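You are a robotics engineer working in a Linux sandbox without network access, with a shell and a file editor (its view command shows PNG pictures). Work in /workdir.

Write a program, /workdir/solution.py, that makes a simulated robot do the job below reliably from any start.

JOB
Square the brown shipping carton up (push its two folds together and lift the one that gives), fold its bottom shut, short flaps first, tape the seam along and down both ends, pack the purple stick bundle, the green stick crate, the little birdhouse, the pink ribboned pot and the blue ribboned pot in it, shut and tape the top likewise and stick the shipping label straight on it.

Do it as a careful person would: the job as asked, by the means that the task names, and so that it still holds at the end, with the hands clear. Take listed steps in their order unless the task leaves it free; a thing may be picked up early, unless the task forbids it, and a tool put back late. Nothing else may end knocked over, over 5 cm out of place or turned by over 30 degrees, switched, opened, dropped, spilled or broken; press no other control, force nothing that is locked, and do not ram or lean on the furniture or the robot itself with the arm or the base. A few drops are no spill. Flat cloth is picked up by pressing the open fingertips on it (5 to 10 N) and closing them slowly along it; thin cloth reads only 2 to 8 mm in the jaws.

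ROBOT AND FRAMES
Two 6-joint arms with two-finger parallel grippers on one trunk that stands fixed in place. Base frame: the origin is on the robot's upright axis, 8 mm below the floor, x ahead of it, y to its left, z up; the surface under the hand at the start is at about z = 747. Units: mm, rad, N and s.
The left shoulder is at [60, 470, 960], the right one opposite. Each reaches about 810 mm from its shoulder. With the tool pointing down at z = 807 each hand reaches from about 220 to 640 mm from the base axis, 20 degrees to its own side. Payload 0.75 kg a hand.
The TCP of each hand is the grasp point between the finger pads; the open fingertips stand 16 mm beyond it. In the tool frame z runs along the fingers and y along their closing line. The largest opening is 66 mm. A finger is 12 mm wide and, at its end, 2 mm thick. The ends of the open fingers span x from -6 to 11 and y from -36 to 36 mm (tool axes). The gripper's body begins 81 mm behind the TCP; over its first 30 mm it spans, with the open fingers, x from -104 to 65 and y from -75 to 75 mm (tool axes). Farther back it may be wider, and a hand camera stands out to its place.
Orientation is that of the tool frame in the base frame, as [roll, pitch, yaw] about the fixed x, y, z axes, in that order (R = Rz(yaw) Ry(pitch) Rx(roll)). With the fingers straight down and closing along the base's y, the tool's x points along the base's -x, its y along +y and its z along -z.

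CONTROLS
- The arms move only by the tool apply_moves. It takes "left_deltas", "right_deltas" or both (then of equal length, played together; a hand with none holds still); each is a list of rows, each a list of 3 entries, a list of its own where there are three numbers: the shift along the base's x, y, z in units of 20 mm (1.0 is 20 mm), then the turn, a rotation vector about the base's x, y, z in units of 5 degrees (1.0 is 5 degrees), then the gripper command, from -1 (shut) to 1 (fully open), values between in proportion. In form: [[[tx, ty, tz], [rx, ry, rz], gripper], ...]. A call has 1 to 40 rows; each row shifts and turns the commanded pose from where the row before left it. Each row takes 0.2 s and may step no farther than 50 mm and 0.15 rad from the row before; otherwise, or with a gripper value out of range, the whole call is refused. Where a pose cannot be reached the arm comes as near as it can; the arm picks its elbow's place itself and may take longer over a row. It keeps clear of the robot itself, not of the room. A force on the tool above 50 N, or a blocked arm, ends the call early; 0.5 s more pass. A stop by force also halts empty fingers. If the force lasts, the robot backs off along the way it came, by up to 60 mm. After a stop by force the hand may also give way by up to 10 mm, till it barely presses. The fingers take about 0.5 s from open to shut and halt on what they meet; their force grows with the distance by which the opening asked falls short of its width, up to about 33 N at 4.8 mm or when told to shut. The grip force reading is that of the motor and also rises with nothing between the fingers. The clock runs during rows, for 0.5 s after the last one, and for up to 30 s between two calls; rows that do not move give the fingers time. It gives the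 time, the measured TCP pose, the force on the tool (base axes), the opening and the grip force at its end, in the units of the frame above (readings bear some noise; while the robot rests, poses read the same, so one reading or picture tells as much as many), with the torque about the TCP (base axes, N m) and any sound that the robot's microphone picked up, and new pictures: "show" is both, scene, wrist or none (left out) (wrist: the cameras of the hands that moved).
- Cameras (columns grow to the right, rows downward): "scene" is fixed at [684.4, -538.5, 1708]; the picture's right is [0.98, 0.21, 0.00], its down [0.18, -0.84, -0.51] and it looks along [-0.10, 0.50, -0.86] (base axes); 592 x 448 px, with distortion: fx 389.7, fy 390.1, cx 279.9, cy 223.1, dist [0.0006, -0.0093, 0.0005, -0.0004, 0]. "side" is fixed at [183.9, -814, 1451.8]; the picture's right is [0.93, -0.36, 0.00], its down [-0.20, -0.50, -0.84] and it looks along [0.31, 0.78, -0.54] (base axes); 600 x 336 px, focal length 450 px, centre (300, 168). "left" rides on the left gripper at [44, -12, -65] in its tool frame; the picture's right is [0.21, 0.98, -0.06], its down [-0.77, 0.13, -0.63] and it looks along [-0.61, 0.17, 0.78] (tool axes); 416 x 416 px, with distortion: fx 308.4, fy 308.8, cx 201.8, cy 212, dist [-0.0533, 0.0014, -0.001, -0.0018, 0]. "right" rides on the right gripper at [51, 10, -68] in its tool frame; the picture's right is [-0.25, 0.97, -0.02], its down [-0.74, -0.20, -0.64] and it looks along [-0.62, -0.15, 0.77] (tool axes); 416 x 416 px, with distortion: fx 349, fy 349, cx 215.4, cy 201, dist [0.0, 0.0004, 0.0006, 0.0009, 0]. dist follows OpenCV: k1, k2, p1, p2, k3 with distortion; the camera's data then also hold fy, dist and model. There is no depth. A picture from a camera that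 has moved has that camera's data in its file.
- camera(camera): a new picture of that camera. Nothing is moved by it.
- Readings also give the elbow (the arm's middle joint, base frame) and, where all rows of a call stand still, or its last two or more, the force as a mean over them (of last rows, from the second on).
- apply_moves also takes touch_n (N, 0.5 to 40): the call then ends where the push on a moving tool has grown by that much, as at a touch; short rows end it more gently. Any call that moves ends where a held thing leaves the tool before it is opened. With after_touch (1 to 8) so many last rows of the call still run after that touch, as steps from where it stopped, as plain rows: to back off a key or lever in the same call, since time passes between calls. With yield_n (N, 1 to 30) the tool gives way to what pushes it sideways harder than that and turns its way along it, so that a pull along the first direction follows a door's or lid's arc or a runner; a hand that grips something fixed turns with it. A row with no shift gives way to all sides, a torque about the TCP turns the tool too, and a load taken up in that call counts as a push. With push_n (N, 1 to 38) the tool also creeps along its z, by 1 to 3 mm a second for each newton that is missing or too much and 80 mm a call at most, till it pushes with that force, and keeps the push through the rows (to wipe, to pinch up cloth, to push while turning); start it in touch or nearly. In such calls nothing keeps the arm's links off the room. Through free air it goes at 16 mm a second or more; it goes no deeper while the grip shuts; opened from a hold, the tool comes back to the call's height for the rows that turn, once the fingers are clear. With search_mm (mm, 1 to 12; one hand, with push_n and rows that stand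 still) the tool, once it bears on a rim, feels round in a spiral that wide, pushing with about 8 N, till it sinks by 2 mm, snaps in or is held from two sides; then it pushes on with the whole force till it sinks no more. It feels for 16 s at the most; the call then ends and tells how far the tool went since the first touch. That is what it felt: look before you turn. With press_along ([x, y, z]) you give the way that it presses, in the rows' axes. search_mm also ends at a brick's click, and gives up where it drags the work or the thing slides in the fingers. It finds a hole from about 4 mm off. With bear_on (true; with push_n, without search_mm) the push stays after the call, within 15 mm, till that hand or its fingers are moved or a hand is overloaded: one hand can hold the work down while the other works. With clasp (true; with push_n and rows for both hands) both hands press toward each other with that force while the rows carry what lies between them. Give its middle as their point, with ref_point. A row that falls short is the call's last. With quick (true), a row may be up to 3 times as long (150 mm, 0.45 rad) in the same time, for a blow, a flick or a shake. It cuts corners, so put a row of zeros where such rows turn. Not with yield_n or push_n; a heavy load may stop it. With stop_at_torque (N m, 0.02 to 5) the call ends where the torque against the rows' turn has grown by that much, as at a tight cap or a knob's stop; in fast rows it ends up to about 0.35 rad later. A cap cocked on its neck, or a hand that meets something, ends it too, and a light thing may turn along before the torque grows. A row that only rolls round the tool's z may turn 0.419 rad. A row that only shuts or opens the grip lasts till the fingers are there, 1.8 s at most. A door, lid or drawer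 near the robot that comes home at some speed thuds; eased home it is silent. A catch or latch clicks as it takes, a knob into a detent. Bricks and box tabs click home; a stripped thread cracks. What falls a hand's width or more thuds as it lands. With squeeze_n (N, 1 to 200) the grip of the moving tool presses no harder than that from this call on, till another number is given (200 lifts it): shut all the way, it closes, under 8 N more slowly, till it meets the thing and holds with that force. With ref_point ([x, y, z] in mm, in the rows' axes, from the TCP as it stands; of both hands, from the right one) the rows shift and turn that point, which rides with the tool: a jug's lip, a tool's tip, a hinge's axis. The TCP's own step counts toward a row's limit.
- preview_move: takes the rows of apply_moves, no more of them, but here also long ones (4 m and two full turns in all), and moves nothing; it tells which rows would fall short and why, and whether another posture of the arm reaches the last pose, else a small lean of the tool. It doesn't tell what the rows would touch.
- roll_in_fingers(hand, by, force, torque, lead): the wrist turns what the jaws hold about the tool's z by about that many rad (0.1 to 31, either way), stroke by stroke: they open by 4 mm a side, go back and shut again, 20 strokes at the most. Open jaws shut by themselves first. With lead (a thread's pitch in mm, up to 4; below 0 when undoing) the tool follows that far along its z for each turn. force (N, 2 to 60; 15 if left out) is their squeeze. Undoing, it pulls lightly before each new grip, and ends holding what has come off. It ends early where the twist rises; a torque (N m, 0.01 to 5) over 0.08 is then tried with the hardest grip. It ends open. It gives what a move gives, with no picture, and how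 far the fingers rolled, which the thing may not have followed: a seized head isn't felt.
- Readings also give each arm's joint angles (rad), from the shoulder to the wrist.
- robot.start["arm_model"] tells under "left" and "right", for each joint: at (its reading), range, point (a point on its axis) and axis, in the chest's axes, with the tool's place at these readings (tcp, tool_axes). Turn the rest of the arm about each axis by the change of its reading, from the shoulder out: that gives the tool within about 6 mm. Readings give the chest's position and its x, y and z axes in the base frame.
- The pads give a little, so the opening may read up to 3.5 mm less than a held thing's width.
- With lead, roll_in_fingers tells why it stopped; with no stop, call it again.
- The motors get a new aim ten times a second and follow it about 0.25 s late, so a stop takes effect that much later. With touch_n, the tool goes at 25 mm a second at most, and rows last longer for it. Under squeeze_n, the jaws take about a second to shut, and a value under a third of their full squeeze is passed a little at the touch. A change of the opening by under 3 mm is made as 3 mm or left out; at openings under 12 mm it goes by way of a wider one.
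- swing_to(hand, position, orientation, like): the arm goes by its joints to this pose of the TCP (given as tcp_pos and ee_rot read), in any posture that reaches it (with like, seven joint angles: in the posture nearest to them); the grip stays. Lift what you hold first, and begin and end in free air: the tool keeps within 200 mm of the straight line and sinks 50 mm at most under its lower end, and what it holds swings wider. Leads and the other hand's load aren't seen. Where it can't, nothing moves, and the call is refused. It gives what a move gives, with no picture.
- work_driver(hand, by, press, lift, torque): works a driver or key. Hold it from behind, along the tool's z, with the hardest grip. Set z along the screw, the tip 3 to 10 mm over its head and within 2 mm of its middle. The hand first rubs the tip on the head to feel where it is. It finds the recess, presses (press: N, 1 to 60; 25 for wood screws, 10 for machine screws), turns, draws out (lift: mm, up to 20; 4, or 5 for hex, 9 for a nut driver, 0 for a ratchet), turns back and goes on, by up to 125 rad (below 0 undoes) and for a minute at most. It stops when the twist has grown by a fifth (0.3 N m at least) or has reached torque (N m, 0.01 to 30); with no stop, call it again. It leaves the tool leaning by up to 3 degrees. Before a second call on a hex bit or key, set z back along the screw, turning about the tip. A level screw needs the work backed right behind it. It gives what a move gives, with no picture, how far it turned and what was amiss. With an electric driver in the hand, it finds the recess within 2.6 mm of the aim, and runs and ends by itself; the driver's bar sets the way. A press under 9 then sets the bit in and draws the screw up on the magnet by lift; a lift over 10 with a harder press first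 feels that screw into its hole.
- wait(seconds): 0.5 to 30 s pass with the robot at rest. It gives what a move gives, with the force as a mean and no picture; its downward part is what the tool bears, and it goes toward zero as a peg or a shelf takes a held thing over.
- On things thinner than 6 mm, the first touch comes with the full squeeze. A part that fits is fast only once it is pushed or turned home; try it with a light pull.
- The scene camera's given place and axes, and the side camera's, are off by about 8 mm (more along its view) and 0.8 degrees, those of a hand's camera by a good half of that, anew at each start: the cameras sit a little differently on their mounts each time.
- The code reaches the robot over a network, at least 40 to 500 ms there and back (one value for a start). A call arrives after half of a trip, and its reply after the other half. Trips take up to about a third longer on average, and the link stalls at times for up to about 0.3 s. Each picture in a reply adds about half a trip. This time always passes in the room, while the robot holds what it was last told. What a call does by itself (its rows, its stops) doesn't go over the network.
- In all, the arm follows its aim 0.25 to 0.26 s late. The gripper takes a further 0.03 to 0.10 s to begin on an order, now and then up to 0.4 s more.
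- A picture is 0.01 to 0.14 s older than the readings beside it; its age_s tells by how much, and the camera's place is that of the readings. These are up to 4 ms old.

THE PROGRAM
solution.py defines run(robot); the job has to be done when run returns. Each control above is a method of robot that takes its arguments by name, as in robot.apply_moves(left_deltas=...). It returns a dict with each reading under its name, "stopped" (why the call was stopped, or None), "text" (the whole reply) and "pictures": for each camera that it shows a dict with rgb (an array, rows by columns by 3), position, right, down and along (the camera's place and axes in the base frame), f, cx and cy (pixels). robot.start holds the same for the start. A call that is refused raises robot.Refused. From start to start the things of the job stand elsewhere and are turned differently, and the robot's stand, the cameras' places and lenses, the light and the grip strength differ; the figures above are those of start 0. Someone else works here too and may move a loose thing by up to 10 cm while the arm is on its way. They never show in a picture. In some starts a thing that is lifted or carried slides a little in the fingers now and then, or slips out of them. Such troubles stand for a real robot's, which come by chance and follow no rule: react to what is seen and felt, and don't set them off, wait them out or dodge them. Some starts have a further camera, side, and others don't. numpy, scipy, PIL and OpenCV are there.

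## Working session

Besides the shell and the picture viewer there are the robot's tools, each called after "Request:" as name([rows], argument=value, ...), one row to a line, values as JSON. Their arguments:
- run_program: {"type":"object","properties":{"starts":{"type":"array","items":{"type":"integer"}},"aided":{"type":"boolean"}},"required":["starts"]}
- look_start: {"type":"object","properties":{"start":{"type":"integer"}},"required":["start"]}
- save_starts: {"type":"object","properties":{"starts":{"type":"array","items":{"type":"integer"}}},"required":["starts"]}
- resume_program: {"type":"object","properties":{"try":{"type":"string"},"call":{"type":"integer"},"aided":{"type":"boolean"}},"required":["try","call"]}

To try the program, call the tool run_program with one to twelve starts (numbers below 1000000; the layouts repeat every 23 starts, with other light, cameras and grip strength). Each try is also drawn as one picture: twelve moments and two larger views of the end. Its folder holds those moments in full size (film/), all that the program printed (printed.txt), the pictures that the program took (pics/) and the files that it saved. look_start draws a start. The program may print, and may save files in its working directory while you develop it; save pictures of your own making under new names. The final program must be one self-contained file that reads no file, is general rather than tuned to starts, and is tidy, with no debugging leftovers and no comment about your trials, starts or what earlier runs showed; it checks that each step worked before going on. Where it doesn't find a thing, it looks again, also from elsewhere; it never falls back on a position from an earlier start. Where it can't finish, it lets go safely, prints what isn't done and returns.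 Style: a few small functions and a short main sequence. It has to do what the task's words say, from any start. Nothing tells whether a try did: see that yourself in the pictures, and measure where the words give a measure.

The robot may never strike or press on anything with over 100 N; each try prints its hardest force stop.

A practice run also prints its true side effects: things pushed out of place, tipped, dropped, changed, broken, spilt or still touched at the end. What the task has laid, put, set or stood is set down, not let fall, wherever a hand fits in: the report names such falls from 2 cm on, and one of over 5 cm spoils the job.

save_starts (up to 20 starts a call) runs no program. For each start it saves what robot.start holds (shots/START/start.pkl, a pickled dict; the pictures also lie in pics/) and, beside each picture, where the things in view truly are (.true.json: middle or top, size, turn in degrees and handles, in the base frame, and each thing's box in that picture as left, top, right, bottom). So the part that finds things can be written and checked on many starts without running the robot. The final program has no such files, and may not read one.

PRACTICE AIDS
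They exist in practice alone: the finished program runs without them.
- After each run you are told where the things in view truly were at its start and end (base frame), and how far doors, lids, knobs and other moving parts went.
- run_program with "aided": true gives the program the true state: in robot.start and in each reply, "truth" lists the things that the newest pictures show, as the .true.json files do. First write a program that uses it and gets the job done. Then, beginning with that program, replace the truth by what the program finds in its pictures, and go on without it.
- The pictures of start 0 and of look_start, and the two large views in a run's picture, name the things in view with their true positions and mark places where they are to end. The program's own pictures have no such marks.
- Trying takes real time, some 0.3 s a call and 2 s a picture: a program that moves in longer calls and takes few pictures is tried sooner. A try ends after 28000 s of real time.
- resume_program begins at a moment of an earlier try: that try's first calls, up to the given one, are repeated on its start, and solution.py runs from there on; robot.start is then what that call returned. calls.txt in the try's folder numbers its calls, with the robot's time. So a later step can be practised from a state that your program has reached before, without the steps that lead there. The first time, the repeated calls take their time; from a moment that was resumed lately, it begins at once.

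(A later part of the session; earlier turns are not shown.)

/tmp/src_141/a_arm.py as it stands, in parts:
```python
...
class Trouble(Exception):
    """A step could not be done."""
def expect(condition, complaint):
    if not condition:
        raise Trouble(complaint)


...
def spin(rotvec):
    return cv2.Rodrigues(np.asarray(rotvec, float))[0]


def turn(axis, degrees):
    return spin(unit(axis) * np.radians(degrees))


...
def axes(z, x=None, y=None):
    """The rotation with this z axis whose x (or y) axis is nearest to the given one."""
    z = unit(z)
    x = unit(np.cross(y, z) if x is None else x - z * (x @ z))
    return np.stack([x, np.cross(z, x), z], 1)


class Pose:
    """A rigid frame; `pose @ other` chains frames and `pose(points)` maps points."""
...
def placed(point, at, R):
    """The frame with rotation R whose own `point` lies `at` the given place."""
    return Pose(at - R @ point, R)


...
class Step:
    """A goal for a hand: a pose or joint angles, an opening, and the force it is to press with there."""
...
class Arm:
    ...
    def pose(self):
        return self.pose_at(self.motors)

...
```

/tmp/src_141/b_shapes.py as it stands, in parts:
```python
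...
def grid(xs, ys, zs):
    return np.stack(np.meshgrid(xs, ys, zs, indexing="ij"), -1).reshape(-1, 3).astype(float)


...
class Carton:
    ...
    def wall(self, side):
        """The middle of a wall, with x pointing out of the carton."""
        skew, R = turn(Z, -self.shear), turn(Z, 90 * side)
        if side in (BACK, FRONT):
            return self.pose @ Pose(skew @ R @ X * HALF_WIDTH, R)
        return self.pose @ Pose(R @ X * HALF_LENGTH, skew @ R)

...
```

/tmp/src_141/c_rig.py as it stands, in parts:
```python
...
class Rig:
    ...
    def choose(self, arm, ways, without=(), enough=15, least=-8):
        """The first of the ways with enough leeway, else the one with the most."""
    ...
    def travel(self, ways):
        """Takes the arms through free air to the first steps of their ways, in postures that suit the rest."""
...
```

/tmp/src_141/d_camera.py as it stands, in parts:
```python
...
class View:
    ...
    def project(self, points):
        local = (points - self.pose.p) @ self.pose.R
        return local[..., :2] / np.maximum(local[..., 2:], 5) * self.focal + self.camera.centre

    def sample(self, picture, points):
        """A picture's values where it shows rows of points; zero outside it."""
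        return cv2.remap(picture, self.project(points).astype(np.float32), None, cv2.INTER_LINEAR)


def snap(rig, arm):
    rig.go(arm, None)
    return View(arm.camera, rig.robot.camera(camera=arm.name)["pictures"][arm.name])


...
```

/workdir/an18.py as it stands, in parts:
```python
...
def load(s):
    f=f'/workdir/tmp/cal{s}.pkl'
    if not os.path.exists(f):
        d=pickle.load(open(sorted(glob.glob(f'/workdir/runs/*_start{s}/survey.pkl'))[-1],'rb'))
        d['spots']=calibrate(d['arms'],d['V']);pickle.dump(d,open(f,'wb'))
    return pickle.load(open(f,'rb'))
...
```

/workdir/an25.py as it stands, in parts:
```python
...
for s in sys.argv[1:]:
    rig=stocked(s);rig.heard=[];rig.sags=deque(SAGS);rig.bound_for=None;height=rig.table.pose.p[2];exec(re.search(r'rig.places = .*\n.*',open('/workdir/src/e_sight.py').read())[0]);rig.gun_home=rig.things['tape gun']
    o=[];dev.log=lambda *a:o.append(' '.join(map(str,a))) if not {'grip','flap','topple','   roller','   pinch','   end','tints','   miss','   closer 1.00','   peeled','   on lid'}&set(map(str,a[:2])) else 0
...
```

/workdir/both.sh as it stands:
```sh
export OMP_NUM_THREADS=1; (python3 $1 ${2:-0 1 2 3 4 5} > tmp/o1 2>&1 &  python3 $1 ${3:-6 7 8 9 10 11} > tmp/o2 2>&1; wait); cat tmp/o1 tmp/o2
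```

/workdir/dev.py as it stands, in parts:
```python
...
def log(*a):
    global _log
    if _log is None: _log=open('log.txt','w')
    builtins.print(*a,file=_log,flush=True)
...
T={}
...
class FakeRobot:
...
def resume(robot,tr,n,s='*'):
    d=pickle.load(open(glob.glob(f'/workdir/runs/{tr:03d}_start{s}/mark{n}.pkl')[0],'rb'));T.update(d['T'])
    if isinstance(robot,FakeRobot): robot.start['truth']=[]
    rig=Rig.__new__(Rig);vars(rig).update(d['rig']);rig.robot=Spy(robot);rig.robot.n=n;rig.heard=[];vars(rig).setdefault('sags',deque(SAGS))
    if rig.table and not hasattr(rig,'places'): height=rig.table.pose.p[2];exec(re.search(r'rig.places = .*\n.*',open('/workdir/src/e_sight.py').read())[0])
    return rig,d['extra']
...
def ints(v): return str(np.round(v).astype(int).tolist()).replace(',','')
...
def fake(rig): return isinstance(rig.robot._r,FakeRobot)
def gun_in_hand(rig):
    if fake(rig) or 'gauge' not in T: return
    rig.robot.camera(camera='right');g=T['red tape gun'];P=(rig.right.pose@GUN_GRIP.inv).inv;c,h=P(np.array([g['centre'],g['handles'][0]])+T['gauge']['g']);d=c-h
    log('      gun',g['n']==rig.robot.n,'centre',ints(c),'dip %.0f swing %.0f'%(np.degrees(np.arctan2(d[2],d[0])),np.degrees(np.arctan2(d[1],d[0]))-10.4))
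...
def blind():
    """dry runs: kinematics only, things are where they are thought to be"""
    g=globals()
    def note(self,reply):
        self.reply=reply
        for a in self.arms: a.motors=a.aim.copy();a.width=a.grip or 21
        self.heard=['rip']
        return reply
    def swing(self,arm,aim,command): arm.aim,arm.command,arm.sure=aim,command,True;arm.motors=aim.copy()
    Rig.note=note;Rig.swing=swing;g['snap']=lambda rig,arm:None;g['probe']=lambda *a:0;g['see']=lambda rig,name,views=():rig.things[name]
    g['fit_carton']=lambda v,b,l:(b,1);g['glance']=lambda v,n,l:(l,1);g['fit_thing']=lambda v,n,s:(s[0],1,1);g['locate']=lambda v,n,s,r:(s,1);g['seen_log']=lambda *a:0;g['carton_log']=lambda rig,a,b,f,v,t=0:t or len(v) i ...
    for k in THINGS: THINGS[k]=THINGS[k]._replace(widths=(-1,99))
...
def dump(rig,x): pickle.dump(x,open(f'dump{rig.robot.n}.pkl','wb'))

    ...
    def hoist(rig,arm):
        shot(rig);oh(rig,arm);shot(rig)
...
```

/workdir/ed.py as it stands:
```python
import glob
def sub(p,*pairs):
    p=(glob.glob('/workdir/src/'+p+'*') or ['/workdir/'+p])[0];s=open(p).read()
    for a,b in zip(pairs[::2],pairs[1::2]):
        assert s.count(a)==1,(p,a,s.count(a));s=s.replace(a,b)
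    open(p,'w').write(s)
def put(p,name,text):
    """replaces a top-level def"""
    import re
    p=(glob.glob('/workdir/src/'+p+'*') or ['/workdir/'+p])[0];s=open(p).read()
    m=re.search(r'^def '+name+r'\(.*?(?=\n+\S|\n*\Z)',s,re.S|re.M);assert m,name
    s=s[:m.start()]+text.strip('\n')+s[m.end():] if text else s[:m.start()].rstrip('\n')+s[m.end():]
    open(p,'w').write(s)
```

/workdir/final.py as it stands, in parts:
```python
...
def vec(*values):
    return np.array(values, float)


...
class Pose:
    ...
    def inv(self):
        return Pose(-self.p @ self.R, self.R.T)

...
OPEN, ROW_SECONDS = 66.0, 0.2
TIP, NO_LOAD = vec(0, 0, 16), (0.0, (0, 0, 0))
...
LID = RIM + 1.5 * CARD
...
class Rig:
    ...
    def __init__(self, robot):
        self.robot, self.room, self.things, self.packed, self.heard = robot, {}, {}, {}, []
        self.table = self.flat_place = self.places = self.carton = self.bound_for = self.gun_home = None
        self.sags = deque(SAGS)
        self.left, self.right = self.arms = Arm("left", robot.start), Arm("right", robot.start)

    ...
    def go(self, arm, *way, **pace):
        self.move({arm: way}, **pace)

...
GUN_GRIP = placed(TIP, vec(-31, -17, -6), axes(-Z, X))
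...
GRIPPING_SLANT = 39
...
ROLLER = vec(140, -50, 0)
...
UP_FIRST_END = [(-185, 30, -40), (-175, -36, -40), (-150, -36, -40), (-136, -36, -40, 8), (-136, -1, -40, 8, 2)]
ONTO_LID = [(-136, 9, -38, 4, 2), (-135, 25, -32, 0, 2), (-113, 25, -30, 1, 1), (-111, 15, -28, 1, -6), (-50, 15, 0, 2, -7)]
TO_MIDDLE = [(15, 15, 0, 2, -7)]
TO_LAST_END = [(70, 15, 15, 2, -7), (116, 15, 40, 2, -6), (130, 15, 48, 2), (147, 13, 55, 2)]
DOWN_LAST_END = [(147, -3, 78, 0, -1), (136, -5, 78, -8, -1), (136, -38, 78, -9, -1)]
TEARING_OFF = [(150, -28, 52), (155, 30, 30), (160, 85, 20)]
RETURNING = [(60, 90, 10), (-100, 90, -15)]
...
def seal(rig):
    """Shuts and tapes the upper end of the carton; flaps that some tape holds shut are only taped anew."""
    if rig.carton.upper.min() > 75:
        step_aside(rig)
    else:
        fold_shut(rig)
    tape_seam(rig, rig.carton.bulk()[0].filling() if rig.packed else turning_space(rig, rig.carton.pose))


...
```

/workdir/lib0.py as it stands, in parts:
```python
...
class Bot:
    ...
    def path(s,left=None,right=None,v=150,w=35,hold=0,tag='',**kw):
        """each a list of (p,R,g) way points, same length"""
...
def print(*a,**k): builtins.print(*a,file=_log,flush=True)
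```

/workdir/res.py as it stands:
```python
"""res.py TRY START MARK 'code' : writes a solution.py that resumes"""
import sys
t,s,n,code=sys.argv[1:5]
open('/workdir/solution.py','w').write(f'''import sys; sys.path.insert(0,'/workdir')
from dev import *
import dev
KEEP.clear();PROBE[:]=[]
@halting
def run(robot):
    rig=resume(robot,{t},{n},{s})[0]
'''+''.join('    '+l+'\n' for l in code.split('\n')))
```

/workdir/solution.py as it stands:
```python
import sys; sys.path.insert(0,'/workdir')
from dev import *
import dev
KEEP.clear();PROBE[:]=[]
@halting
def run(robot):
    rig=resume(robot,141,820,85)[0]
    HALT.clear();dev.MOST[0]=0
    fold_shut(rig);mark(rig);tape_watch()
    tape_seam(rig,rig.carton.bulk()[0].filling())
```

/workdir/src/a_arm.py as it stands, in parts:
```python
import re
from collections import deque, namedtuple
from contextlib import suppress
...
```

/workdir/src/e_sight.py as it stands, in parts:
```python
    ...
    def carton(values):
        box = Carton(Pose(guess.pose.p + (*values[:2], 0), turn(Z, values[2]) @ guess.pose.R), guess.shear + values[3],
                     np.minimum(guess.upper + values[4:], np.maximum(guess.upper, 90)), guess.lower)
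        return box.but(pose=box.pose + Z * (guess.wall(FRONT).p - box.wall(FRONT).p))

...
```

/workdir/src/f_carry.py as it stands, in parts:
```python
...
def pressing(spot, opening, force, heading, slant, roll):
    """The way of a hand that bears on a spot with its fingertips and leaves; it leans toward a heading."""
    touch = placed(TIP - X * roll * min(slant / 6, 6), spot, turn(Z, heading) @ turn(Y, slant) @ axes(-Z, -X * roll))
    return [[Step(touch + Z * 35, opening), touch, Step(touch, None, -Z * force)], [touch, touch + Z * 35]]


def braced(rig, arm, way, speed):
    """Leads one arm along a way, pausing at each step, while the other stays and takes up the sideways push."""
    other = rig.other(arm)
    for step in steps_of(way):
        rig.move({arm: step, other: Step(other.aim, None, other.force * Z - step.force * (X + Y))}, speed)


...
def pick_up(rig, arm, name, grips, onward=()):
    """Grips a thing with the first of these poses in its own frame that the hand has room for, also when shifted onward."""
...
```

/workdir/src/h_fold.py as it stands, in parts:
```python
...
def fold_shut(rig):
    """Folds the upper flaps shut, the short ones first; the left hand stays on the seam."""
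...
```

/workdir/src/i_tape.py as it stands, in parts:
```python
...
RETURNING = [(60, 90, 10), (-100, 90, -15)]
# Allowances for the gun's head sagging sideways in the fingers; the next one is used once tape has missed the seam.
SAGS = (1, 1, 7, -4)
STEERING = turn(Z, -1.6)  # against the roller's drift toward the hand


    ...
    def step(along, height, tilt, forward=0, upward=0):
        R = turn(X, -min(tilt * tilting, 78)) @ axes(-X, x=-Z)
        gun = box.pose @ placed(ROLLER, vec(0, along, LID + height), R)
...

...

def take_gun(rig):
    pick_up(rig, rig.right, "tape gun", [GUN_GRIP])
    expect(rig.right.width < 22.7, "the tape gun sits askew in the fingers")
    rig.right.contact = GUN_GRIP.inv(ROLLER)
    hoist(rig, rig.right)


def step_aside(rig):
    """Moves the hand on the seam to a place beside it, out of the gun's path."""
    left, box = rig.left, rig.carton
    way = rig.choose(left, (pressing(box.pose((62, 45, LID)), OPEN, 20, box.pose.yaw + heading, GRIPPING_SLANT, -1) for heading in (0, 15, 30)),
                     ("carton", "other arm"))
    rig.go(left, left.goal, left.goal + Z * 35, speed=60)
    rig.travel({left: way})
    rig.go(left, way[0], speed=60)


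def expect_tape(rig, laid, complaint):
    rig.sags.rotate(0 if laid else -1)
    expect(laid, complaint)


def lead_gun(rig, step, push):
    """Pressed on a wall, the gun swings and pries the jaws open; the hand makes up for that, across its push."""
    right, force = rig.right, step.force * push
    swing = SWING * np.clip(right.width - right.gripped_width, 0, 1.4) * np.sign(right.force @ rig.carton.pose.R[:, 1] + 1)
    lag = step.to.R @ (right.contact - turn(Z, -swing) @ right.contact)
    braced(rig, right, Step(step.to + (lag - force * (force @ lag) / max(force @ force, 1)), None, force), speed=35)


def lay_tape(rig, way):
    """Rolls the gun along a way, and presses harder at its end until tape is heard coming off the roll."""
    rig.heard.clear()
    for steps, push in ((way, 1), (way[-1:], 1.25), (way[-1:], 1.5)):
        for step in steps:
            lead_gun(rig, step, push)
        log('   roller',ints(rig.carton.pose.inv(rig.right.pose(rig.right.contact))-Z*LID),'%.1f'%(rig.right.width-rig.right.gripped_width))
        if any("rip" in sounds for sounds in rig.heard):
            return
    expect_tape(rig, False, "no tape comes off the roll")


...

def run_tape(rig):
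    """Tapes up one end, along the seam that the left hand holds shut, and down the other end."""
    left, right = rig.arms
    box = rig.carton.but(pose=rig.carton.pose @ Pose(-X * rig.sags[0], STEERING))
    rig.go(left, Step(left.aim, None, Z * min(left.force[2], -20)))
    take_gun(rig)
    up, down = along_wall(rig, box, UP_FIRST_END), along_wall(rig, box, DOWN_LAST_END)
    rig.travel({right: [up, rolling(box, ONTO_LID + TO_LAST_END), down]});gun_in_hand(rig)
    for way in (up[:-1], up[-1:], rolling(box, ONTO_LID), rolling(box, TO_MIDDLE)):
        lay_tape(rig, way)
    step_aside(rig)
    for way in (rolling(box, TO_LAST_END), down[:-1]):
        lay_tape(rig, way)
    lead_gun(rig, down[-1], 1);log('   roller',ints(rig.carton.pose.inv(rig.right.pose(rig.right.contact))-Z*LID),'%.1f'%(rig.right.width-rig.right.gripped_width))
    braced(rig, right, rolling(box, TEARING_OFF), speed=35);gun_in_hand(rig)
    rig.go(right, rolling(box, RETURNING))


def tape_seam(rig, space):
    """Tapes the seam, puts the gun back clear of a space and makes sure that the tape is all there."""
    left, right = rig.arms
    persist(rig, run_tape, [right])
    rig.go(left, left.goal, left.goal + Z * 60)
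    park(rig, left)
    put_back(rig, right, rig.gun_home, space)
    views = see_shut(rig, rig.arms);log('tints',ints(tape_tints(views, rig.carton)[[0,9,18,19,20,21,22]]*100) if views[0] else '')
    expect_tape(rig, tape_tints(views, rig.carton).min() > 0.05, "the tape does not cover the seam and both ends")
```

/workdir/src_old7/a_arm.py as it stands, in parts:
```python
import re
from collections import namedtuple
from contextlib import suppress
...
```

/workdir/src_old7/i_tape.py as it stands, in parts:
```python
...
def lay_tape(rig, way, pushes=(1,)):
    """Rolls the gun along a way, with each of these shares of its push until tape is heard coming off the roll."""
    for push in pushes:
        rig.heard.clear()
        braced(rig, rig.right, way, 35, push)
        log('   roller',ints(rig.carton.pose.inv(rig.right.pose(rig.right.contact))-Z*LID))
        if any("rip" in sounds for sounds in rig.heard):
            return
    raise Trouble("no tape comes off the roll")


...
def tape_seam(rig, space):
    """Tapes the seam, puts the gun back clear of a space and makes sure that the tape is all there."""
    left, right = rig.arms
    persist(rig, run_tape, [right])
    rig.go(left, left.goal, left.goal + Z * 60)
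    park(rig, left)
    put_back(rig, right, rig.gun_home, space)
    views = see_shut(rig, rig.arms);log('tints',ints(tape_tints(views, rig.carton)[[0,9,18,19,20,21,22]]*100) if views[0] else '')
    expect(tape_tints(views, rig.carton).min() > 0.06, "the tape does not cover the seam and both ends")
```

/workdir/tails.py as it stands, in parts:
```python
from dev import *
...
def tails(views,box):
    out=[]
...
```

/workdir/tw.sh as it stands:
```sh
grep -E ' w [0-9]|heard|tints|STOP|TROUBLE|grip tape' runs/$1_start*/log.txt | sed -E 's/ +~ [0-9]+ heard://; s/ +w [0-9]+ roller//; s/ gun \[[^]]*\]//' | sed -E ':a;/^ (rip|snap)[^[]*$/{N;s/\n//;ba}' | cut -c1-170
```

View /workdir/tmp/tl.png

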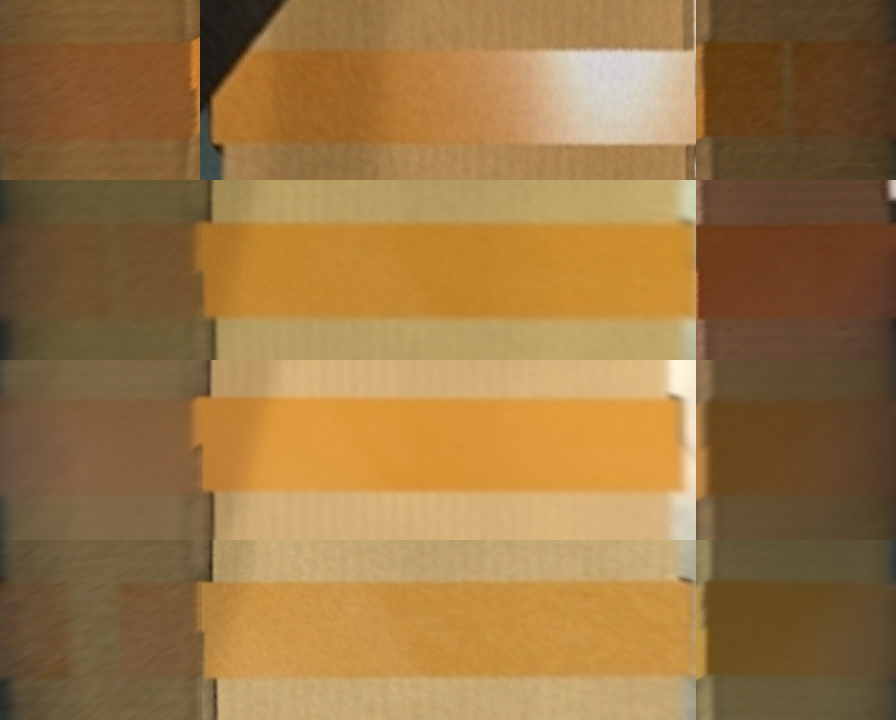

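```bash
cd /workdir && python3 - <<'E'
from ed import *
put('i_','lead_gun','''
def lead_gun(rig, step, push=1):
    """Pressed on a wall, the gun swings and pries the jaws open; the hand turns it back, without pushing harder."""
    right, force = rig.right, step.force * push
    swing = SWING * np.clip(right.width - right.gripped_width, 0, 2) * np.sign(right.force @ rig.carton.pose.R[:, 1] + 1)
    lag = step.to.R @ (turn(Z, -swing) @ right.contact - right.contact)
    goal = step.to @ Pose(R=turn(Z, swing)) + force * (force @ lag) / max(force @ force, 1)
    braced(rig, right, Step(goal, None, force), speed=35)
''')
sub('i_',"lead_gun(rig, down[-1], 1)","lead_gun(rig, down[-1])")
E
python3 res.py 144 85 914 "HALT.clear();dev.MOST[0]=0
tape_watch()
tape_seam(rig,rig.carton.bulk()[0].filling())"
```

```text
(no output)
```

Request:
resume_program(try="144_start85", call=914, aided=true)

```text
start 85: the program ran to its end; ended at 2298 s after 104 calls; force stops 0; side effects: none; picture: runs/145_start85/film.png
truly, at the start (base frame, mm): brown shipping carton middle [384.0, 20.0, 739.0], turned -96.0 degrees; purple stick bundle middle [402.0, 236.0, 749.0], turned 18.0 degrees; brown shipping carton inside top [339.0, 25.0, 826.0], turned -96.0 degrees; green stick crate middle [511.0, 323.0, 753.0], turned 30.0 degrees; little birdhouse middle [654.0, 341.0, 768.0], turned 2.0 degrees; pink ribboned pot middle [608.0, 270.0, 768.0], turned 102.0 degrees; blue ribboned pot middle [604.0, 122.0, 768.0], turned -81.0 degrees; shipping label middle [721.0, -366.0, 812.0], turned -83.0 degrees; brown shipping carton back wall middle [365.0, -149.0, 749.0], turned to 178.0 degrees (shut 90.0, open 0.0); brown shipping carton back bottom flap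 middle [272.0, -138.0, 749.0], turned to 0.0 degrees (shut 90.0, open 0.0); brown shipping carton back top flap middle [458.0, -159.0, 749.0], turned to 0.0 degrees (shut 90.0, open 0.0); brown shipping carton front bottom flap middle [290.0, 30.0, 739.0], turned to 0.0 degrees (shut 90.0, open 0.0); brown shipping carton left wall middle [388.0, 55.0, 746.0], turned to 2.0 degrees (shut 90.0, open 0.0); brown shipping carton left bottom flap middle [298.0, 65.0, 746.0], turned to 0.0 degrees (shut 90.0, open 0.0); brown shipping carton front top flap middle [477.0, 10.0, 739.0], turned to 0.0 degrees (shut 90.0, open 0.0); brown shipping carton left top flap middle [477.0, 45.0, 746.0], turned to 0.0 degrees (shut 90.0, open 0.0)
truly, at the end (base frame, mm): brown shipping carton middle [444.0, 14.0, 789.0], turned -42.0 degrees; purple stick bundle middle [365.0, -29.0, 756.0], turned 169.0 degrees; brown shipping carton inside top [386.0, -50.0, 745.0], turned -42.0 degrees; green stick crate middle [407.0, -100.0, 760.0], turned 108.0 degrees; little birdhouse middle [468.0, -73.0, 775.0], turned 77.0 degrees; pink ribboned pot middle [387.0, 18.0, 775.0], turned 136.0 degrees; blue ribboned pot middle [336.0, -77.0, 773.0], turned -169.0 degrees; shipping label middle [721.0, -366.0, 812.0], turned -83.0 degrees; brown shipping carton left top flap middle [328.0, 2.0, 836.0], turned to 90.0 degrees (shut 90.0, open 0.0); brown shipping carton back top flap middle [358.0, -84.0, 840.0], turned to 90.2 degrees (shut 90.0, open 0.0); brown shipping carton back wall middle [329.0, -116.0, 789.0], turned to 90.5 degrees (shut 90.0, open 0.0); brown shipping carton left wall middle [296.0, 31.0, 789.0], turned to 89.5 degrees (shut 90.0, open 0.0); brown shipping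 carton right top flap middle [445.0, -104.0, 836.0], turned to 90.0 degrees (shut 90.0, open 0.0); brown shipping carton front top flap middle [415.0, -18.0, 840.0], turned to 90.3 degrees (shut 90.0, open 0.0); brown shipping carton right wall middle [477.0, -133.0, 789.0], turned to 89.5 degrees (shut 90.0, open 0.0); red tape gun middle [427.0, -381.0, 766.0], turned 22.0 degrees
truly, parts that move: brown shipping carton back wall turns from 90 (shut) to 0 (open) degrees: 178 at the start, 90.5 to 178 on the way, 90.5 at the end; brown shipping carton back bottom flap turns from 90 (shut) to 0 (open) degrees: 0 at the start, 0 to 90 on the way, 90 at the end; brown shipping carton back top flap turns from 90 (shut) to 0 (open) degrees: 0 at the start, -40 to 90.3 on the way, 90.2 at the end; brown shipping carton front bottom flap turns from 90 (shut) to 0 (open) degrees: 0 at the start, 0 to 90 on the way, 90 at the end; brown shipping carton left wall turns from 90 (shut) to 0 (open) degrees: 2 at the start, 2 to 89.5 on the way, 89.5 at the end; brown shipping carton left bottom flap turns from 90 (shut) to 0 (open) degrees: 0 at the start, 0 to 89.7 on the way, 89.7 at the end; brown shipping carton front top flap turns from 90 (shut) to 0 (open) degrees: 0 at the start, -40.4 to 90.3 on the way, 90.3 at the end; brown shipping carton left top flap turns from 90 (shut) to 0 (open) degrees: 0 at the start, -37.6 to 95.7 on the way, 90 at the end
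```

```bash
cd /workdir && sh tw.sh 145 | cut -c1-110 | sed -n '5,9p;18,$p'; python3 - <<'E'
import sys;sys.path.insert(0,'/workdir')
from tails import *
v,g,b=pickle.load(open(sorted(glob.glob('runs/145_start85/box*.pkl'))[-1],'rb'));print(tails(v,b))
E
python3 res.py 135 70 373 "tape_watch();dev.MOST[0]=0;rig.sags=deque(SAGS)
tape_seam(rig,turning_space(rig, rig.carton.pose))"
```

```text
 rip [-7 -130 -39] dip 1 sw 3 W 22.4 23.7 true [-7 -135 -46]
 [-7 -128 -31] dip -0 sw 5 W 22.8 24.5 true [-3 -136 -41]
 rip [-10 -122 17] dip -0 sw 5 W 22.8 23.5 true [-6 -129 6]
 [-12 -126 22] dip -0 sw 4 W 22.8 24.2 true [-8 -131 14]
 [-10 -120 36] dip -0 sw 1 W 22.0 24.1 true [-6 -121 35]
 [-3 156 8] dip 0 sw -0 W 21.7 24.7 true [-1 152 9]
 [-3 149 -10] dip -0 sw -1 W 21.7 24.0 true [2 147 -9]
 rip [0 130 -9] dip -0 sw -7 W 23.4 23.4 true [4 137 -25]
 rip [-1 126 -25] dip -0 sw -8 W 23.4 24.4 true [2 138 -42]
 [-1 149 -32] dip 0 sw -8 W 23.4 23.8 true [1 164 -45]
 [-2 156 26] dip -0 sw -8 W 23.4 24.3 true [2 177 21]
 snap [-2 161 81] dip 0 sw -8 W 23.4 23.8 true [2 183 80]
tints [19 19 20 16 14 14 20]
[100, 100]
```

Request:
resume_program(try="135_start70", call=373, aided=true)

```text
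start 70: the program ran to its end; ended at 884 s after 50 calls; force stops 0; side effects: pc carton back bottom is still touched; pc carton front bottom is still touched; pc gun is still touched; picture: runs/146_start70/film.png
truly, at the start (base frame, mm): brown shipping carton middle [472.0, 12.0, 752.0], turned -94.0 degrees; purple stick bundle middle [374.0, 332.0, 762.0], turned -7.0 degrees; brown shipping carton inside top [427.0, 15.0, 838.0], turned -94.0 degrees; green stick crate middle [583.0, 216.0, 766.0], turned -88.0 degrees; little birdhouse middle [483.0, 340.0, 781.0], turned -154.0 degrees; pink ribboned pot middle [639.0, 305.0, 780.0], turned -94.0 degrees; blue ribboned pot middle [352.0, 230.0, 780.0], turned 84.0 degrees; shipping label middle [643.0, -416.0, 825.0], turned -94.0 degrees; brown shipping carton back bottom flap middle [367.0, -151.0, 761.0], turned to 0.0 degrees (shut 90.0, open 0.0); brown shipping carton front bottom flap middle [378.0, 18.0, 752.0], turned to 0.0 degrees (shut 90.0, open 0.0); brown shipping carton left bottom flap middle [385.0, 53.0, 759.0], turned to 0.0 degrees (shut 90.0, open 0.0); brown shipping carton back wall middle [460.0, -157.0, 761.0], turned to 178.0 degrees (shut 90.0, open 0.0); brown shipping carton left wall middle [474.0, 47.0, 759.0], turned to 2.0 degrees (shut 90.0, open 0.0); brown shipping carton back top flap middle [554.0, -164.0, 761.0], turned to 0.0 degrees (shut 90.0, open 0.0); brown shipping carton front top flap middle [566.0, 6.0, 752.0], turned to 0.0 degrees (shut 90.0, open 0.0); brown shipping carton left top flap middle [564.0, 41.0, 759.0], turned to 0.0 degrees (shut 90.0, open 0.0)
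truly, at the end (base frame, mm): brown shipping carton middle [336.0, -92.0, 886.0], turned -48.0 degrees; purple stick bundle middle [374.0, 332.0, 762.0], turned -7.0 degrees; brown shipping carton inside top [400.0, -34.0, 931.0], turned -48.0 degrees; green stick crate middle [583.0, 216.0, 766.0], turned -88.0 degrees; little birdhouse middle [483.0, 340.0, 781.0], turned -154.0 degrees; pink ribboned pot middle [639.0, 305.0, 780.0], turned -94.0 degrees; blue ribboned pot middle [352.0, 230.0, 780.0], turned 84.0 degrees; shipping label middle [643.0, -416.0, 825.0], turned -94.0 degrees; brown shipping carton left bottom flap middle [348.0, 23.0, 933.0], turned to 90.0 degrees (shut 90.0, open 0.0); red tape gun middle [421.0, -54.0, 1088.0], turned 79.0 degrees; brown shipping carton left wall middle [319.0, 56.0, 886.0], turned to 89.1 degrees (shut 90.0, open 0.0); brown shipping carton front bottom flap middle [368.0, -63.0, 937.0], turned to 90.3 degrees (shut 90.0, open 0.0); brown shipping carton back bottom flap middle [434.0, -6.0, 937.0], turned to 90.3 degrees (shut 90.0, open 0.0); brown shipping carton back wall middle [466.0, 23.0, 886.0], turned to 90.9 degrees (shut 90.0, open 0.0); brown shipping carton left top flap middle [319.0, 56.0, 796.0], turned to 0.0 degrees (shut 90.0, open 0.0); brown shipping carton front top flap middle [337.0, -92.0, 793.0], turned to 0.7 degrees (shut 90.0, open 0.0)
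truly, parts that move: brown shipping carton back bottom flap turns from 90 (shut) to 0 (open) degrees: 0 at the start, -3.7 to 90.3 on the way, 90.3 at the end; brown shipping carton front bottom flap turns from 90 (shut) to 0 (open) degrees: 0 at the start, 0 to 90.3 on the way, 90.3 at the end; brown shipping carton left bottom flap turns from 90 (shut) to 0 (open) degrees: 0 at the start, 0 to 97.3 on the way, 90 at the end; brown shipping carton back wall turns from 90 (shut) to 0 (open) degrees: 178 at the start, 90.3 to 178 on the way, 90.9 at the end; brown shipping carton left wall turns from 90 (shut) to 0 (open) degrees: 2 at the start, 2 to 89.7 on the way, 89.1 at the end; brown shipping carton back top flap turns from 90 (shut) to 0 (open) degrees: 0 at the start, -0.4 to 0.7 on the way, 0.7 at the end; brown shipping carton front top flap turns from 90 (shut) to 0 (open) degrees: 0 at the start, 0 to 1.8 on the way, 0.7 at the end; brown shipping carton left top flap turns from 90 (shut) to 0 (open) degrees: 0 at the start, 0 to 0 on the way, 0 at the end
```

```bash
cd /workdir && sh tw.sh 146 | cut -c1-110 | sed -n '5,$p'; python3 tails.py 146 | cut -c1-40; sh both.sh an25.py "0 1 2 3 4 5 6 7 8 9 10 11" "12 13 14 15 16 17 18 19 20 21 22" > /dev/null; wc -l tmp/o1 tmp/o2; grep -ho "TROUBLE.*\|Error.*\|HALT.*" tmp/o1 tmp/o2 | cut -c1-200
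```

```text
 rip [-6 -130 -43] dip -5 sw 4 W 22.3 22.0 true [10 -138 -49]
 [-7 -128 -34] dip -6 sw 5 W 22.6 22.8 true [14 -139 -44]
 rip [-6 -127 6] dip -6 sw 7 W 22.9 22.3 true [14 -139 -8]
 [-5 -127 24] dip -7 sw 6 W 22.9 22.2 true [18 -140 12]
 [-4 -122 39] dip -7 sw 7 W 22.9 21.7 true [17 -137 26]
 [-4 -98 34] dip -7 sw 6 W 22.9 22.3 true [15 -114 23]
 [-4 -97 13] dip -6 sw 0 W 21.7 21.9 true [16 -99 14]
 rip [-6 -106 11] dip -6 sw -1 W 22.0 21.9 true [14 -104 15]
 rip, rip, rip, rip [-7 -37 13] dip -6 sw -2 W 22.0 22.3 true [11 -33 15]
 [-3 27 12] dip -6 sw -1 W 22.0 22.3 true [14 28 14]
 [-1 27 13] dip -6 sw -1 W 22.0 21.8 true [14 28 14]
 [-2 29 13] dip -6 sw -2 W 22.0 22.3 true [15 33 15]
TROUBLE no tape comes off the roll ['run_tape103', 'lay_tape77', 'expect_tape56', 'expect23']
  12 tmp/o1
  11 tmp/o2
  23 total
```

```bash
cd /workdir && grep -n "== mark" runs/146_start70/log.txt; sed -n '/^class View/,/^def survey/p' src/d_camera.py | head -90; cat >> dev.py <<'E'
def true_gun(rig):
    u=T['red tape gun'];G=rig.right.pose@GUN_GRIP.inv;cc,h=G.inv(np.array([u['centre'],u['handles'][0]])+T['gauge']['g']);d=cc-h
    return G@Pose(cc,turn(Z,np.degrees(np.arctan2(d[1],d[0]))-10.4)@turn(Y,-np.degrees(np.arctan2(d[2],d[0]))))
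LEFTS=[]
def left_shot(rig,v=None):
    if fake(rig) or 'gauge' not in T: return
    v=v or snap(rig,rig.left);rig.robot.camera(camera='right');LEFTS.append((v,rig.carton,rig.right.pose@GUN_GRIP.inv,true_gun(rig)));pickle.dump(LEFTS,open('lefts.pkl','wb'))
    log('   true roller',ints(rig.carton.pose.inv(true_gun(rig)(ROLLER))-Z*LID))
E
python3 res.py 135 70 373 "left,right=rig.arms;box=rig.carton
take_gun(rig)
up, down = along_wall(rig, box, UP_FIRST_END), along_wall(rig, box, DOWN_LAST_END)
rig.travel({right: [up, rolling(box, ONTO_LID + TO_LAST_END), down]});left_shot(rig)
for st in rolling(box,[(-150,50,-42),(-111,40,-30),(-111,40,0)]):
    rig.go(right,st,speed=50);left_shot(rig)"
```

```text
31:== mark 423 trouble
class View:
    """A picture, freed of distortion, with the joint angles at which it was taken."""

    def __init__(self, camera, picture):
        self.camera, self.motors, self.opening = camera, camera.arm.motors, round(camera.arm.width)
        self.rgb = cv2.remap(picture["rgb"], *camera.maps, cv2.INTER_CUBIC, borderMode=cv2.BORDER_REPLICATE)
        self.update()

    def update(self):
        self.pose = self.camera.arm.pose_at(self.motors) @ self.camera.mount
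        self.focal = self.camera.focal * self.camera.zoom
        self.unproject = self.pose.R @ np.linalg.inv(lens(self.focal, self.camera.centre))

    def project(self, points):
        local = (points - self.pose.p) @ self.pose.R
        return local[..., :2] / np.maximum(local[..., 2:], 5) * self.focal + self.camera.centre

    def sample(self, picture, points):
        """A picture's values where it shows rows of points; zero outside it."""
        return cv2.remap(picture, self.project(points).astype(np.float32), None, cv2.INTER_LINEAR)


def snap(rig, arm):
    rig.go(arm, None)
    return View(arm.camera, rig.robot.camera(camera=arm.name)["pictures"][arm.name])


def look(rig, arm, target, places, roll=0):
    """A list with a view of the target from the first of these places that the arm can take its camera to, if any."""
    ways = ([Step(Pose(place, axes(target - place, y=-X) @ turn(Z, 180 + arm.side * (roll + more))) @ arm.camera.mount.inv, arm.idle_grip)]
            for place in places for more in sorted(range(-150, 181, 30), key=abs))
    try:
        way = rig.choose(arm, ways, enough=20, least=12)
    except Trouble:
        return []
    rig.travel({arm: way})
    return [snap(rig, arm)]


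def park(rig, *arms):
    rig.travel({arm: [Step(Pose((290, 430 * arm.side, 1080), DOWN), arm.idle_grip)] for arm in arms})


def matched(views):
    """Pairs of pixels that seem to show the same spot, and the views that they lie in."""
    sift, features = cv2.SIFT_create(700, contrastThreshold=0.02, enable_precise_upscale=True), []
    for k, view in enumerate(views):
        keys, looks = sift.detectAndCompute(view.rgb, None)
        if len(keys) > 10:
            features.append((k, np.array([key.pt for key in keys]), np.sqrt(looks / looks.sum(1, keepdims=True))))
    pixels, owners = [], []
    for (a, at_a, looks_a), (b, at_b, looks_b) in combinations(features, 2):
        unlike = 1 - looks_a @ looks_b.T
        best, (first, second) = unlike.argmin(1), np.partition(unlike, 1, 1)[:, :2].T
        good = (first < 0.6 * second) & (unlike.argmin(0)[best] == np.arange(len(best)))
        good &= np.linalg.norm(at_a - at_b[best], axis=1) > 6
        pixels += zip(at_a[good], at_b[best[good]])
        owners += [(a, b)] * good.sum()
    return np.reshape(pixels, (-1, 2, 2)), np.reshape(owners, (-1, 2)).astype(int)


def crossing(views, pixels, owners):
    """Where the rays of matched pixels pass each other, and by how many pixels they miss."""
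    eyes = np.array([view.pose.p for view in views])[owners]
    u, v = np.einsum("nkij,nkj->kni", np.array([view.unproject for view in views])[owners], np.insert(pixels, 2, 1, -1))
    between = eyes[:, 1] - eyes[:, 0]
    normal, across_u, across_v = np.cross(u, v), np.cross(between, u), np.cross(between, v)
    depth = (across_v * normal).sum(1) / (normal * normal).sum(1)
    miss = (normal * between).sum(1) / np.sqrt((across_u ** 2 + across_v ** 2).sum(1))
    return eyes[:, 0] + u * depth[:, None], miss * views[0].focal[0]


# How far the joints' zeros, the shoulder's frame, the camera's mount and its focal length may be off.
DOUBT = vec(*np.radians([0.7, 0.6, 0.6, 2.5, 2.5, 2.5]), 1, 1, 1, 0.1, 0.1, 0.01, 3, 3, 4, 0.3, 0.3, 0.3, 0.01)


def calibrate(arms, views):
    """Fits both arms and their cameras so that all views agree; returns the spots that they show."""
    def misses(x, used):
        for arm, values in zip(arms, x.reshape(2, -1) * DOUBT):
            arm.offsets, arm.base = values[:6], nudge(values[6:]) + arm.mount
            arm.camera.mount, arm.camera.zoom = arm.camera.told @ nudge(values[12:]), 1 + values[18]
        for view in views:
            view.update()
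        return crossing(views, pixels[used], owners[used])[1]

    def errors(x, used, within):
        miss = misses(x, used) * 3 / within
        return np.concatenate([0.6 * miss / np.hypot(1, miss), x])
```

Request:
resume_program(try="135_start70", call=373, aided=true)

```text
start 70: the program ran to its end; ended at 862 s after 30 calls; force stops 0; side effects: pc carton back bottom is still touched; pc carton front bottom is still touched; pc gun is still touched; picture: runs/147_start70/film.png
truly, at the start (base frame, mm): brown shipping carton middle [472.0, 12.0, 752.0], turned -94.0 degrees; purple stick bundle middle [374.0, 332.0, 762.0], turned -7.0 degrees; brown shipping carton inside top [427.0, 15.0, 838.0], turned -94.0 degrees; green stick crate middle [583.0, 216.0, 766.0], turned -88.0 degrees; little birdhouse middle [483.0, 340.0, 781.0], turned -154.0 degrees; pink ribboned pot middle [639.0, 305.0, 780.0], turned -94.0 degrees; blue ribboned pot middle [352.0, 230.0, 780.0], turned 84.0 degrees; shipping label middle [643.0, -416.0, 825.0], turned -94.0 degrees; brown shipping carton back bottom flap middle [367.0, -151.0, 761.0], turned to 0.0 degrees (shut 90.0, open 0.0); brown shipping carton front bottom flap middle [378.0, 18.0, 752.0], turned to 0.0 degrees (shut 90.0, open 0.0); brown shipping carton left bottom flap middle [385.0, 53.0, 759.0], turned to 0.0 degrees (shut 90.0, open 0.0); brown shipping carton back wall middle [460.0, -157.0, 761.0], turned to 178.0 degrees (shut 90.0, open 0.0); brown shipping carton left wall middle [474.0, 47.0, 759.0], turned to 2.0 degrees (shut 90.0, open 0.0); brown shipping carton back top flap middle [554.0, -164.0, 761.0], turned to 0.0 degrees (shut 90.0, open 0.0);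 brown shipping carton front top flap middle [566.0, 6.0, 752.0], turned to 0.0 degrees (shut 90.0, open 0.0); brown shipping carton left top flap middle [564.0, 41.0, 759.0], turned to 0.0 degrees (shut 90.0, open 0.0)
truly, at the end (base frame, mm): purple stick bundle middle [374.0, 332.0, 762.0], turned -7.0 degrees; brown shipping carton inside top [400.0, -34.0, 931.0], turned -48.0 degrees; green stick crate middle [583.0, 216.0, 766.0], turned -88.0 degrees; little birdhouse middle [483.0, 340.0, 781.0], turned -154.0 degrees; pink ribboned pot middle [639.0, 305.0, 780.0], turned -94.0 degrees; blue ribboned pot middle [352.0, 230.0, 780.0], turned 84.0 degrees; shipping label middle [643.0, -416.0, 825.0], turned -94.0 degrees; brown shipping carton left bottom flap middle [347.0, 23.0, 933.0], turned to 90.0 degrees (shut 90.0, open 0.0); red tape gun middle [510.0, -152.0, 1113.0], turned 46.0 degrees; brown shipping carton left wall middle [319.0, 55.0, 886.0], turned to 89.0 degrees (shut 90.0, open 0.0); brown shipping carton front bottom flap middle [367.0, -64.0, 937.0], turned to 90.3 degrees (shut 90.0, open 0.0); brown shipping carton back bottom flap middle [434.0, -7.0, 937.0], turned to 90.3 degrees (shut 90.0, open 0.0); brown shipping carton back wall middle [466.0, 22.0, 886.0], turned to 91.0 degrees (shut 90.0, open 0.0); brown shipping carton left top flap middle [319.0, 55.0, 796.0], turned to 0.0 degrees (shut 90.0, open 0.0); brown shipping carton right bottom flap middle [454.0, -93.0, 933.0], turned to 90.0 degrees (shut 90.0, open 0.0); brown shipping carton back top flap middle [465.0, 22.0, 793.0], turned to 0.7 degrees (shut 90.0, open 0.0)
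truly, parts that move: brown shipping carton back bottom flap turns from 90 (shut) to 0 (open) degrees: 0 at the start, 0 to 90.3 on the way, 90.3 at the end; brown shipping carton front bottom flap turns from 90 (shut) to 0 (open) degrees: 0 at the start, 0 to 90.3 on the way, 90.3 at the end; brown shipping carton left bottom flap turns from 90 (shut) to 0 (open) degrees: 0 at the start, 0 to 90 on the way, 90 at the end; brown shipping carton back wall turns from 90 (shut) to 0 (open) degrees: 178 at the start, 91 to 178 on the way, 91 at the end; brown shipping carton left wall turns from 90 (shut) to 0 (open) degrees: 2 at the start, 2 to 89 on the way, 89 at the end; brown shipping carton back top flap turns from 90 (shut) to 0 (open) degrees: 0 at the start, 0 to 0.7 on the way, 0.7 at the end; brown shipping carton front top flap turns from 90 (shut) to 0 (open) degrees: 0 at the start, 0 to 1.4 on the way, 1.4 at the end; brown shipping carton left top flap turns from 90 (shut) to 0 (open) degrees: 0 at the start, 0 to 0 on the way, 0 at the end
```

```bash
cd /workdir && grep "true roller" runs/147_start70/log.txt; cat > an51.py <<'E'
from dev import *
ims=[]
for v,box,G,TG in pickle.load(open(sys.argv[1],'rb')):
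    im=v.rgb.copy()
    for P,c in((G,(0,0,255)),(TG,(0,255,0))):
        for z in(-25,0,25): cv2.circle(im,tuple(v.project(P(ROLLER+Z*z)).round().astype(int).tolist()),2,c,-1)
    for y in range(-120,1,20): cv2.circle(im,tuple(v.project(box.pose((0,y,LID))).round().astype(int).tolist()),1,(255,0,255),-1)
    ims.append(im)
cv2.imwrite('tmp/a.png',np.hstack(ims[:4])[...,::-1])
E
python3 an51.py runs/147_start70/lefts.pkl
```

```text
   true roller [18 -183 29]
   true roller [15 -150 47]
   true roller [16 -109 35]
   true roller [14 -109 36]
```

View /workdir/tmp/a.png

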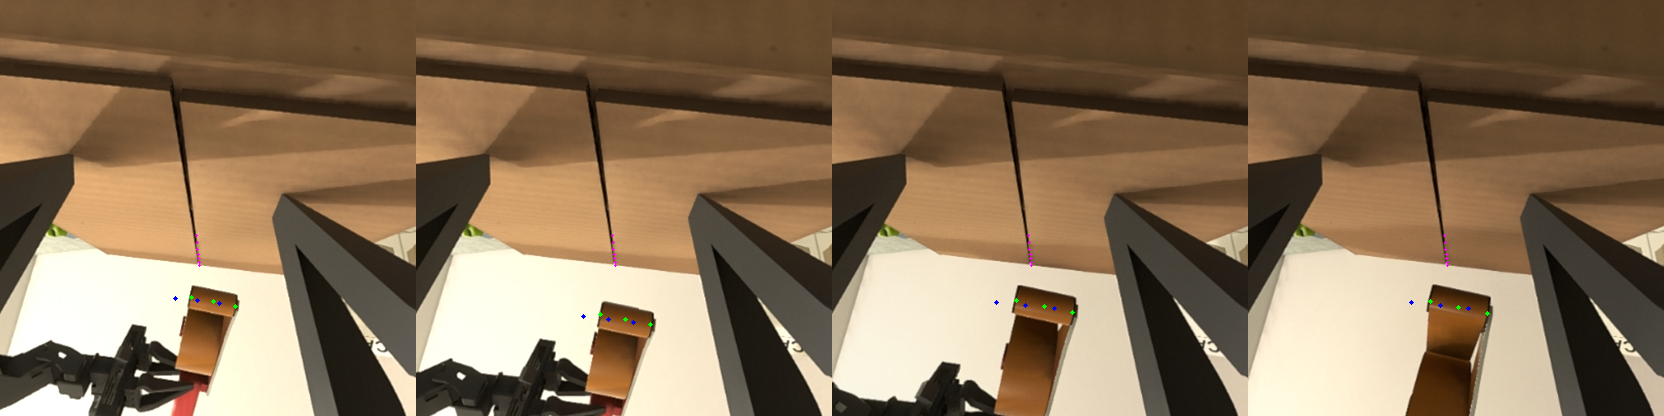

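```bash
cd /workdir && python3 - <<'E'
from ed import *
sub('i_','''# Allowances for the gun's head sagging sideways in the fingers; the next one is used once tape has missed the seam.
SAGS = (1, 1, 7, -4)
STEERING = turn(Z, -1.6)  # against the roller's drift toward the hand
''','')
put('i_','rolling','''
def rolling(rig, rows, tilting=1.0):
    """Steps that lead the gun's roller in the plane of the seam; it tapes toward the left wall."""
    def step(along, height, tilt, forward=0, upward=0):
        R = turn(X, -min(tilt * tilting, 78)) @ axes(-X, x=-Z)
        gun = rig.carton.pose @ placed(ROLLER, vec(2, along, LID + height), R)
        return Step(gun @ rig.right.hold, None, rig.carton.pose.R @ vec(0, forward, upward))

    return [step(*row) for row in rows]
''')
put('i_','along_wall','''
def along_wall(rig, rows):
    """The way along an end wall with the gun as level as there is room for; so it pries the jaws open least."""
    ways = (rolling(rig, rows, tilting) for tilting in np.arange(1, 0.5, -0.03))
    return rig.choose(rig.right, ways, ("carton", "other arm", *rig.packed), 10, -60)
''')
put('i_','take_gun','''
def take_gun(rig):
    """Picks the gun up and brings it to the first end of the seam."""
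    right = rig.right
    pick_up(rig, right, "tape gun", [GUN_GRIP])
    expect(right.width < 22.7, "the tape gun sits askew in the fingers")
    hoist(rig, right)
    rig.travel({right: [along_wall(rig, UP_FIRST_END), rolling(rig, ONTO_LID + TO_LAST_END), along_wall(rig, DOWN_LAST_END)]})


def sight_gun(rig):
    """Notes how far the gun has sagged sideways in the fingers; the hand on the seam sees the tape on its roller."""
    right, view = rig.right, snap(rig, rig.left);left_shot(rig,view)
    spots = (right.pose @ GUN_GRIP.inv)(ROLLER + grid((-6, 0, 6), (-6, 0, 6), range(-68, 68))).reshape(9, -1, 3)
    tint = np.log(view.sample(view.rgb, spots).mean(0) + 4) @ (1, 0, -1)
    match = np.convolve(tint, np.repeat((-2, 1, -2), (12, 48, 12)) / 48, "valid")
    sag = (match.argmax() - 32) * (match.max() > 0.25);log('   sag',sag,'%.2f'%match.max())
    right.hold = GUN_GRIP @ Pose(R=spin(-Y * sag / GUN_GRIP.inv(ROLLER)[0]))
    right.contact = right.hold.inv(ROLLER)
''')
put('i_','step_aside','''
def steady(rig, spot, heading):
    """Has the left hand bear on a spot of the lid, unless it is about there already."""
    left, box = rig.left, rig.carton.pose
    if np.linalg.norm(left.goal(TIP) - box(spot)) > 45:
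        ways = (pressing(box(spot), OPEN, 20, box.yaw + heading + more, GRIPPING_SLANT, -1) for more in (0, 15, 30))
        way = rig.choose(left, ways, ("carton", "other arm"))
        rig.go(left, left.goal, left.goal + Z * 35, speed=60)
        rig.travel({left: way})
        rig.go(left, way[0], speed=60)
    rig.go(left, Step(left.aim, None, Z * min(left.force[2], -20)))
''')
put('i_','expect_tape','')
put('i_','run_tape','''
def run_tape(rig):
    """Tapes up one end, along the seam that the left hand holds shut, and down the other end."""
    steady(rig, (0, 62, LID), 90)
    take_gun(rig)
    sight_gun(rig);gun_in_hand(rig)
    up, down = along_wall(rig, UP_FIRST_END), along_wall(rig, DOWN_LAST_END)
    for way in (up[:-1], up[-1:], rolling(rig, ONTO_LID), rolling(rig, TO_MIDDLE)):
        lay_tape(rig, way)
    steady(rig, (62, 45, LID), 0)
    for way in (rolling(rig, TO_LAST_END), down[:-1]):
        lay_tape(rig, way)
    lead_gun(rig, down[-1]);log('   roller',ints(rig.carton.pose.inv(rig.right.pose(rig.right.contact))-Z*LID),'%.1f'%(rig.right.width-rig.right.gripped_width))
    braced(rig, rig.right, rolling(rig, TEARING_OFF), speed=35);gun_in_hand(rig)
    rig.go(rig.right, rolling(rig, RETURNING))
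''')
sub('i_','expect_tape(rig, False, "no tape comes off the roll")','raise Trouble("no tape comes off the roll")',"expect_tape(rig, tape_tints","expect(tape_tints")
sub('c_',"        self.sags = deque(SAGS)\n","")
sub('a_',"import deque, namedtuple","import namedtuple")
sub('m_','''    if rig.carton.upper.min() > 75:
        step_aside(rig)
    else:
        fold_shut(rig)
''','''    if rig.carton.upper.min() < 75:
        fold_shut(rig)
''')
sub('dev.py',";vars(rig).setdefault('sags',deque(SAGS))","","g['strays']=lambda *a:[];","g['strays']=lambda *a:[];g['sight_gun']=lambda rig:setattr(rig.right,'contact',GUN_GRIP.inv(ROLLER));")
sub('an25.py',"rig.sags=deque(SAGS);","")
E
cat build.py; grep -n "deque\|step_aside\|rolling(box" src/*.py; cat > tmp/t.py <<'E'
import sys;sys.path.insert(0,'/workdir')
from dev import *
import dev,types
for v,box,G,TG in pickle.load(open('runs/147_start70/lefts.pkl','rb')):
    dev.snap=lambda *a:v;dev.left_shot=lambda *a:0;dev.log=print
    r=types.SimpleNamespace(pose=G@GUN_GRIP);sight_gun(types.SimpleNamespace(right=r,left=0));print(box.pose.inv(r.pose(r.contact)),box.pose.inv(TG(ROLLER)))
E
python3 tmp/t.py
```

```text
"""src/*.py -> final.py without the practice calls"""
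import ast,glob,re
DEV={'log','probe','seen_log','carton_log','keep','gun_in_hand','stowed_log','trouble_log','dump','centred_log','settle_log'}
src=''.join(open(f).read().rstrip('\n')+'\n' for f in sorted(glob.glob('/workdir/src/*.py')))
lines=src.split('\n');cuts=[]
for n in ast.walk(ast.parse(src)):
    if isinstance(n,ast.Expr):
        v=n.value.values[-1] if isinstance(n.value,ast.BoolOp) else n.value
        if isinstance(v,ast.Call) and getattr(v.func,'id','') in DEV: assert n.lineno==n.end_lineno;cuts.append((n.lineno-1,n.col_offset,n.end_col_offset))
for k,a,b in sorted(cuts,reverse=True):
    l=lines[k];head,tail=l[:a],l[b:]
    l=head[:-1]+tail if head.endswith(';') else head+tail.lstrip(';')
    lines[k]=l if l.strip() else None
out='\n'.join(l for l in lines if l is not None);compile(out,'final','exec');open('/workdir/final.py','w').write(out)
assert not DEV&set(re.findall(r'(?<![\w.])(\w+)\(',out)),DEV&set(re.findall(r'(?<![\w.])(\w+)\(',out))
print(out.count('\n'),'lines; long:',sum(len(l)>130 for l in out.split('\n')),'semicolons:',[l for l in out.split('\n') if re.search(r';\S',l)])
   sag -17 0.93
[  17.4 -185.7   83.4] [  18.4 -183.3   81.2]
   sag -17 0.95
[  15.6 -151.   102. ] [  15.5 -149.8   99.3]
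   sag -17 0.95
[  16.2 -111.    89.6] [  15.8 -108.8   87.4]
   sag -17 1.00
[  15.  -109.4   90.4] [  14.3 -108.8   88.1]
```

```bash
cd /workdir && sed -i "s/'settle_log'}/'settle_log','left_shot'}/" build.py && python3 res.py 135 70 373 "dev.MOST[0]=0
b=dev.braced;tape_watch();run_tape(rig);dev.braced=b
let_go(rig,[rig.right])
tape_seam(rig,turning_space(rig, rig.carton.pose))"
```

```text
(no output)
```

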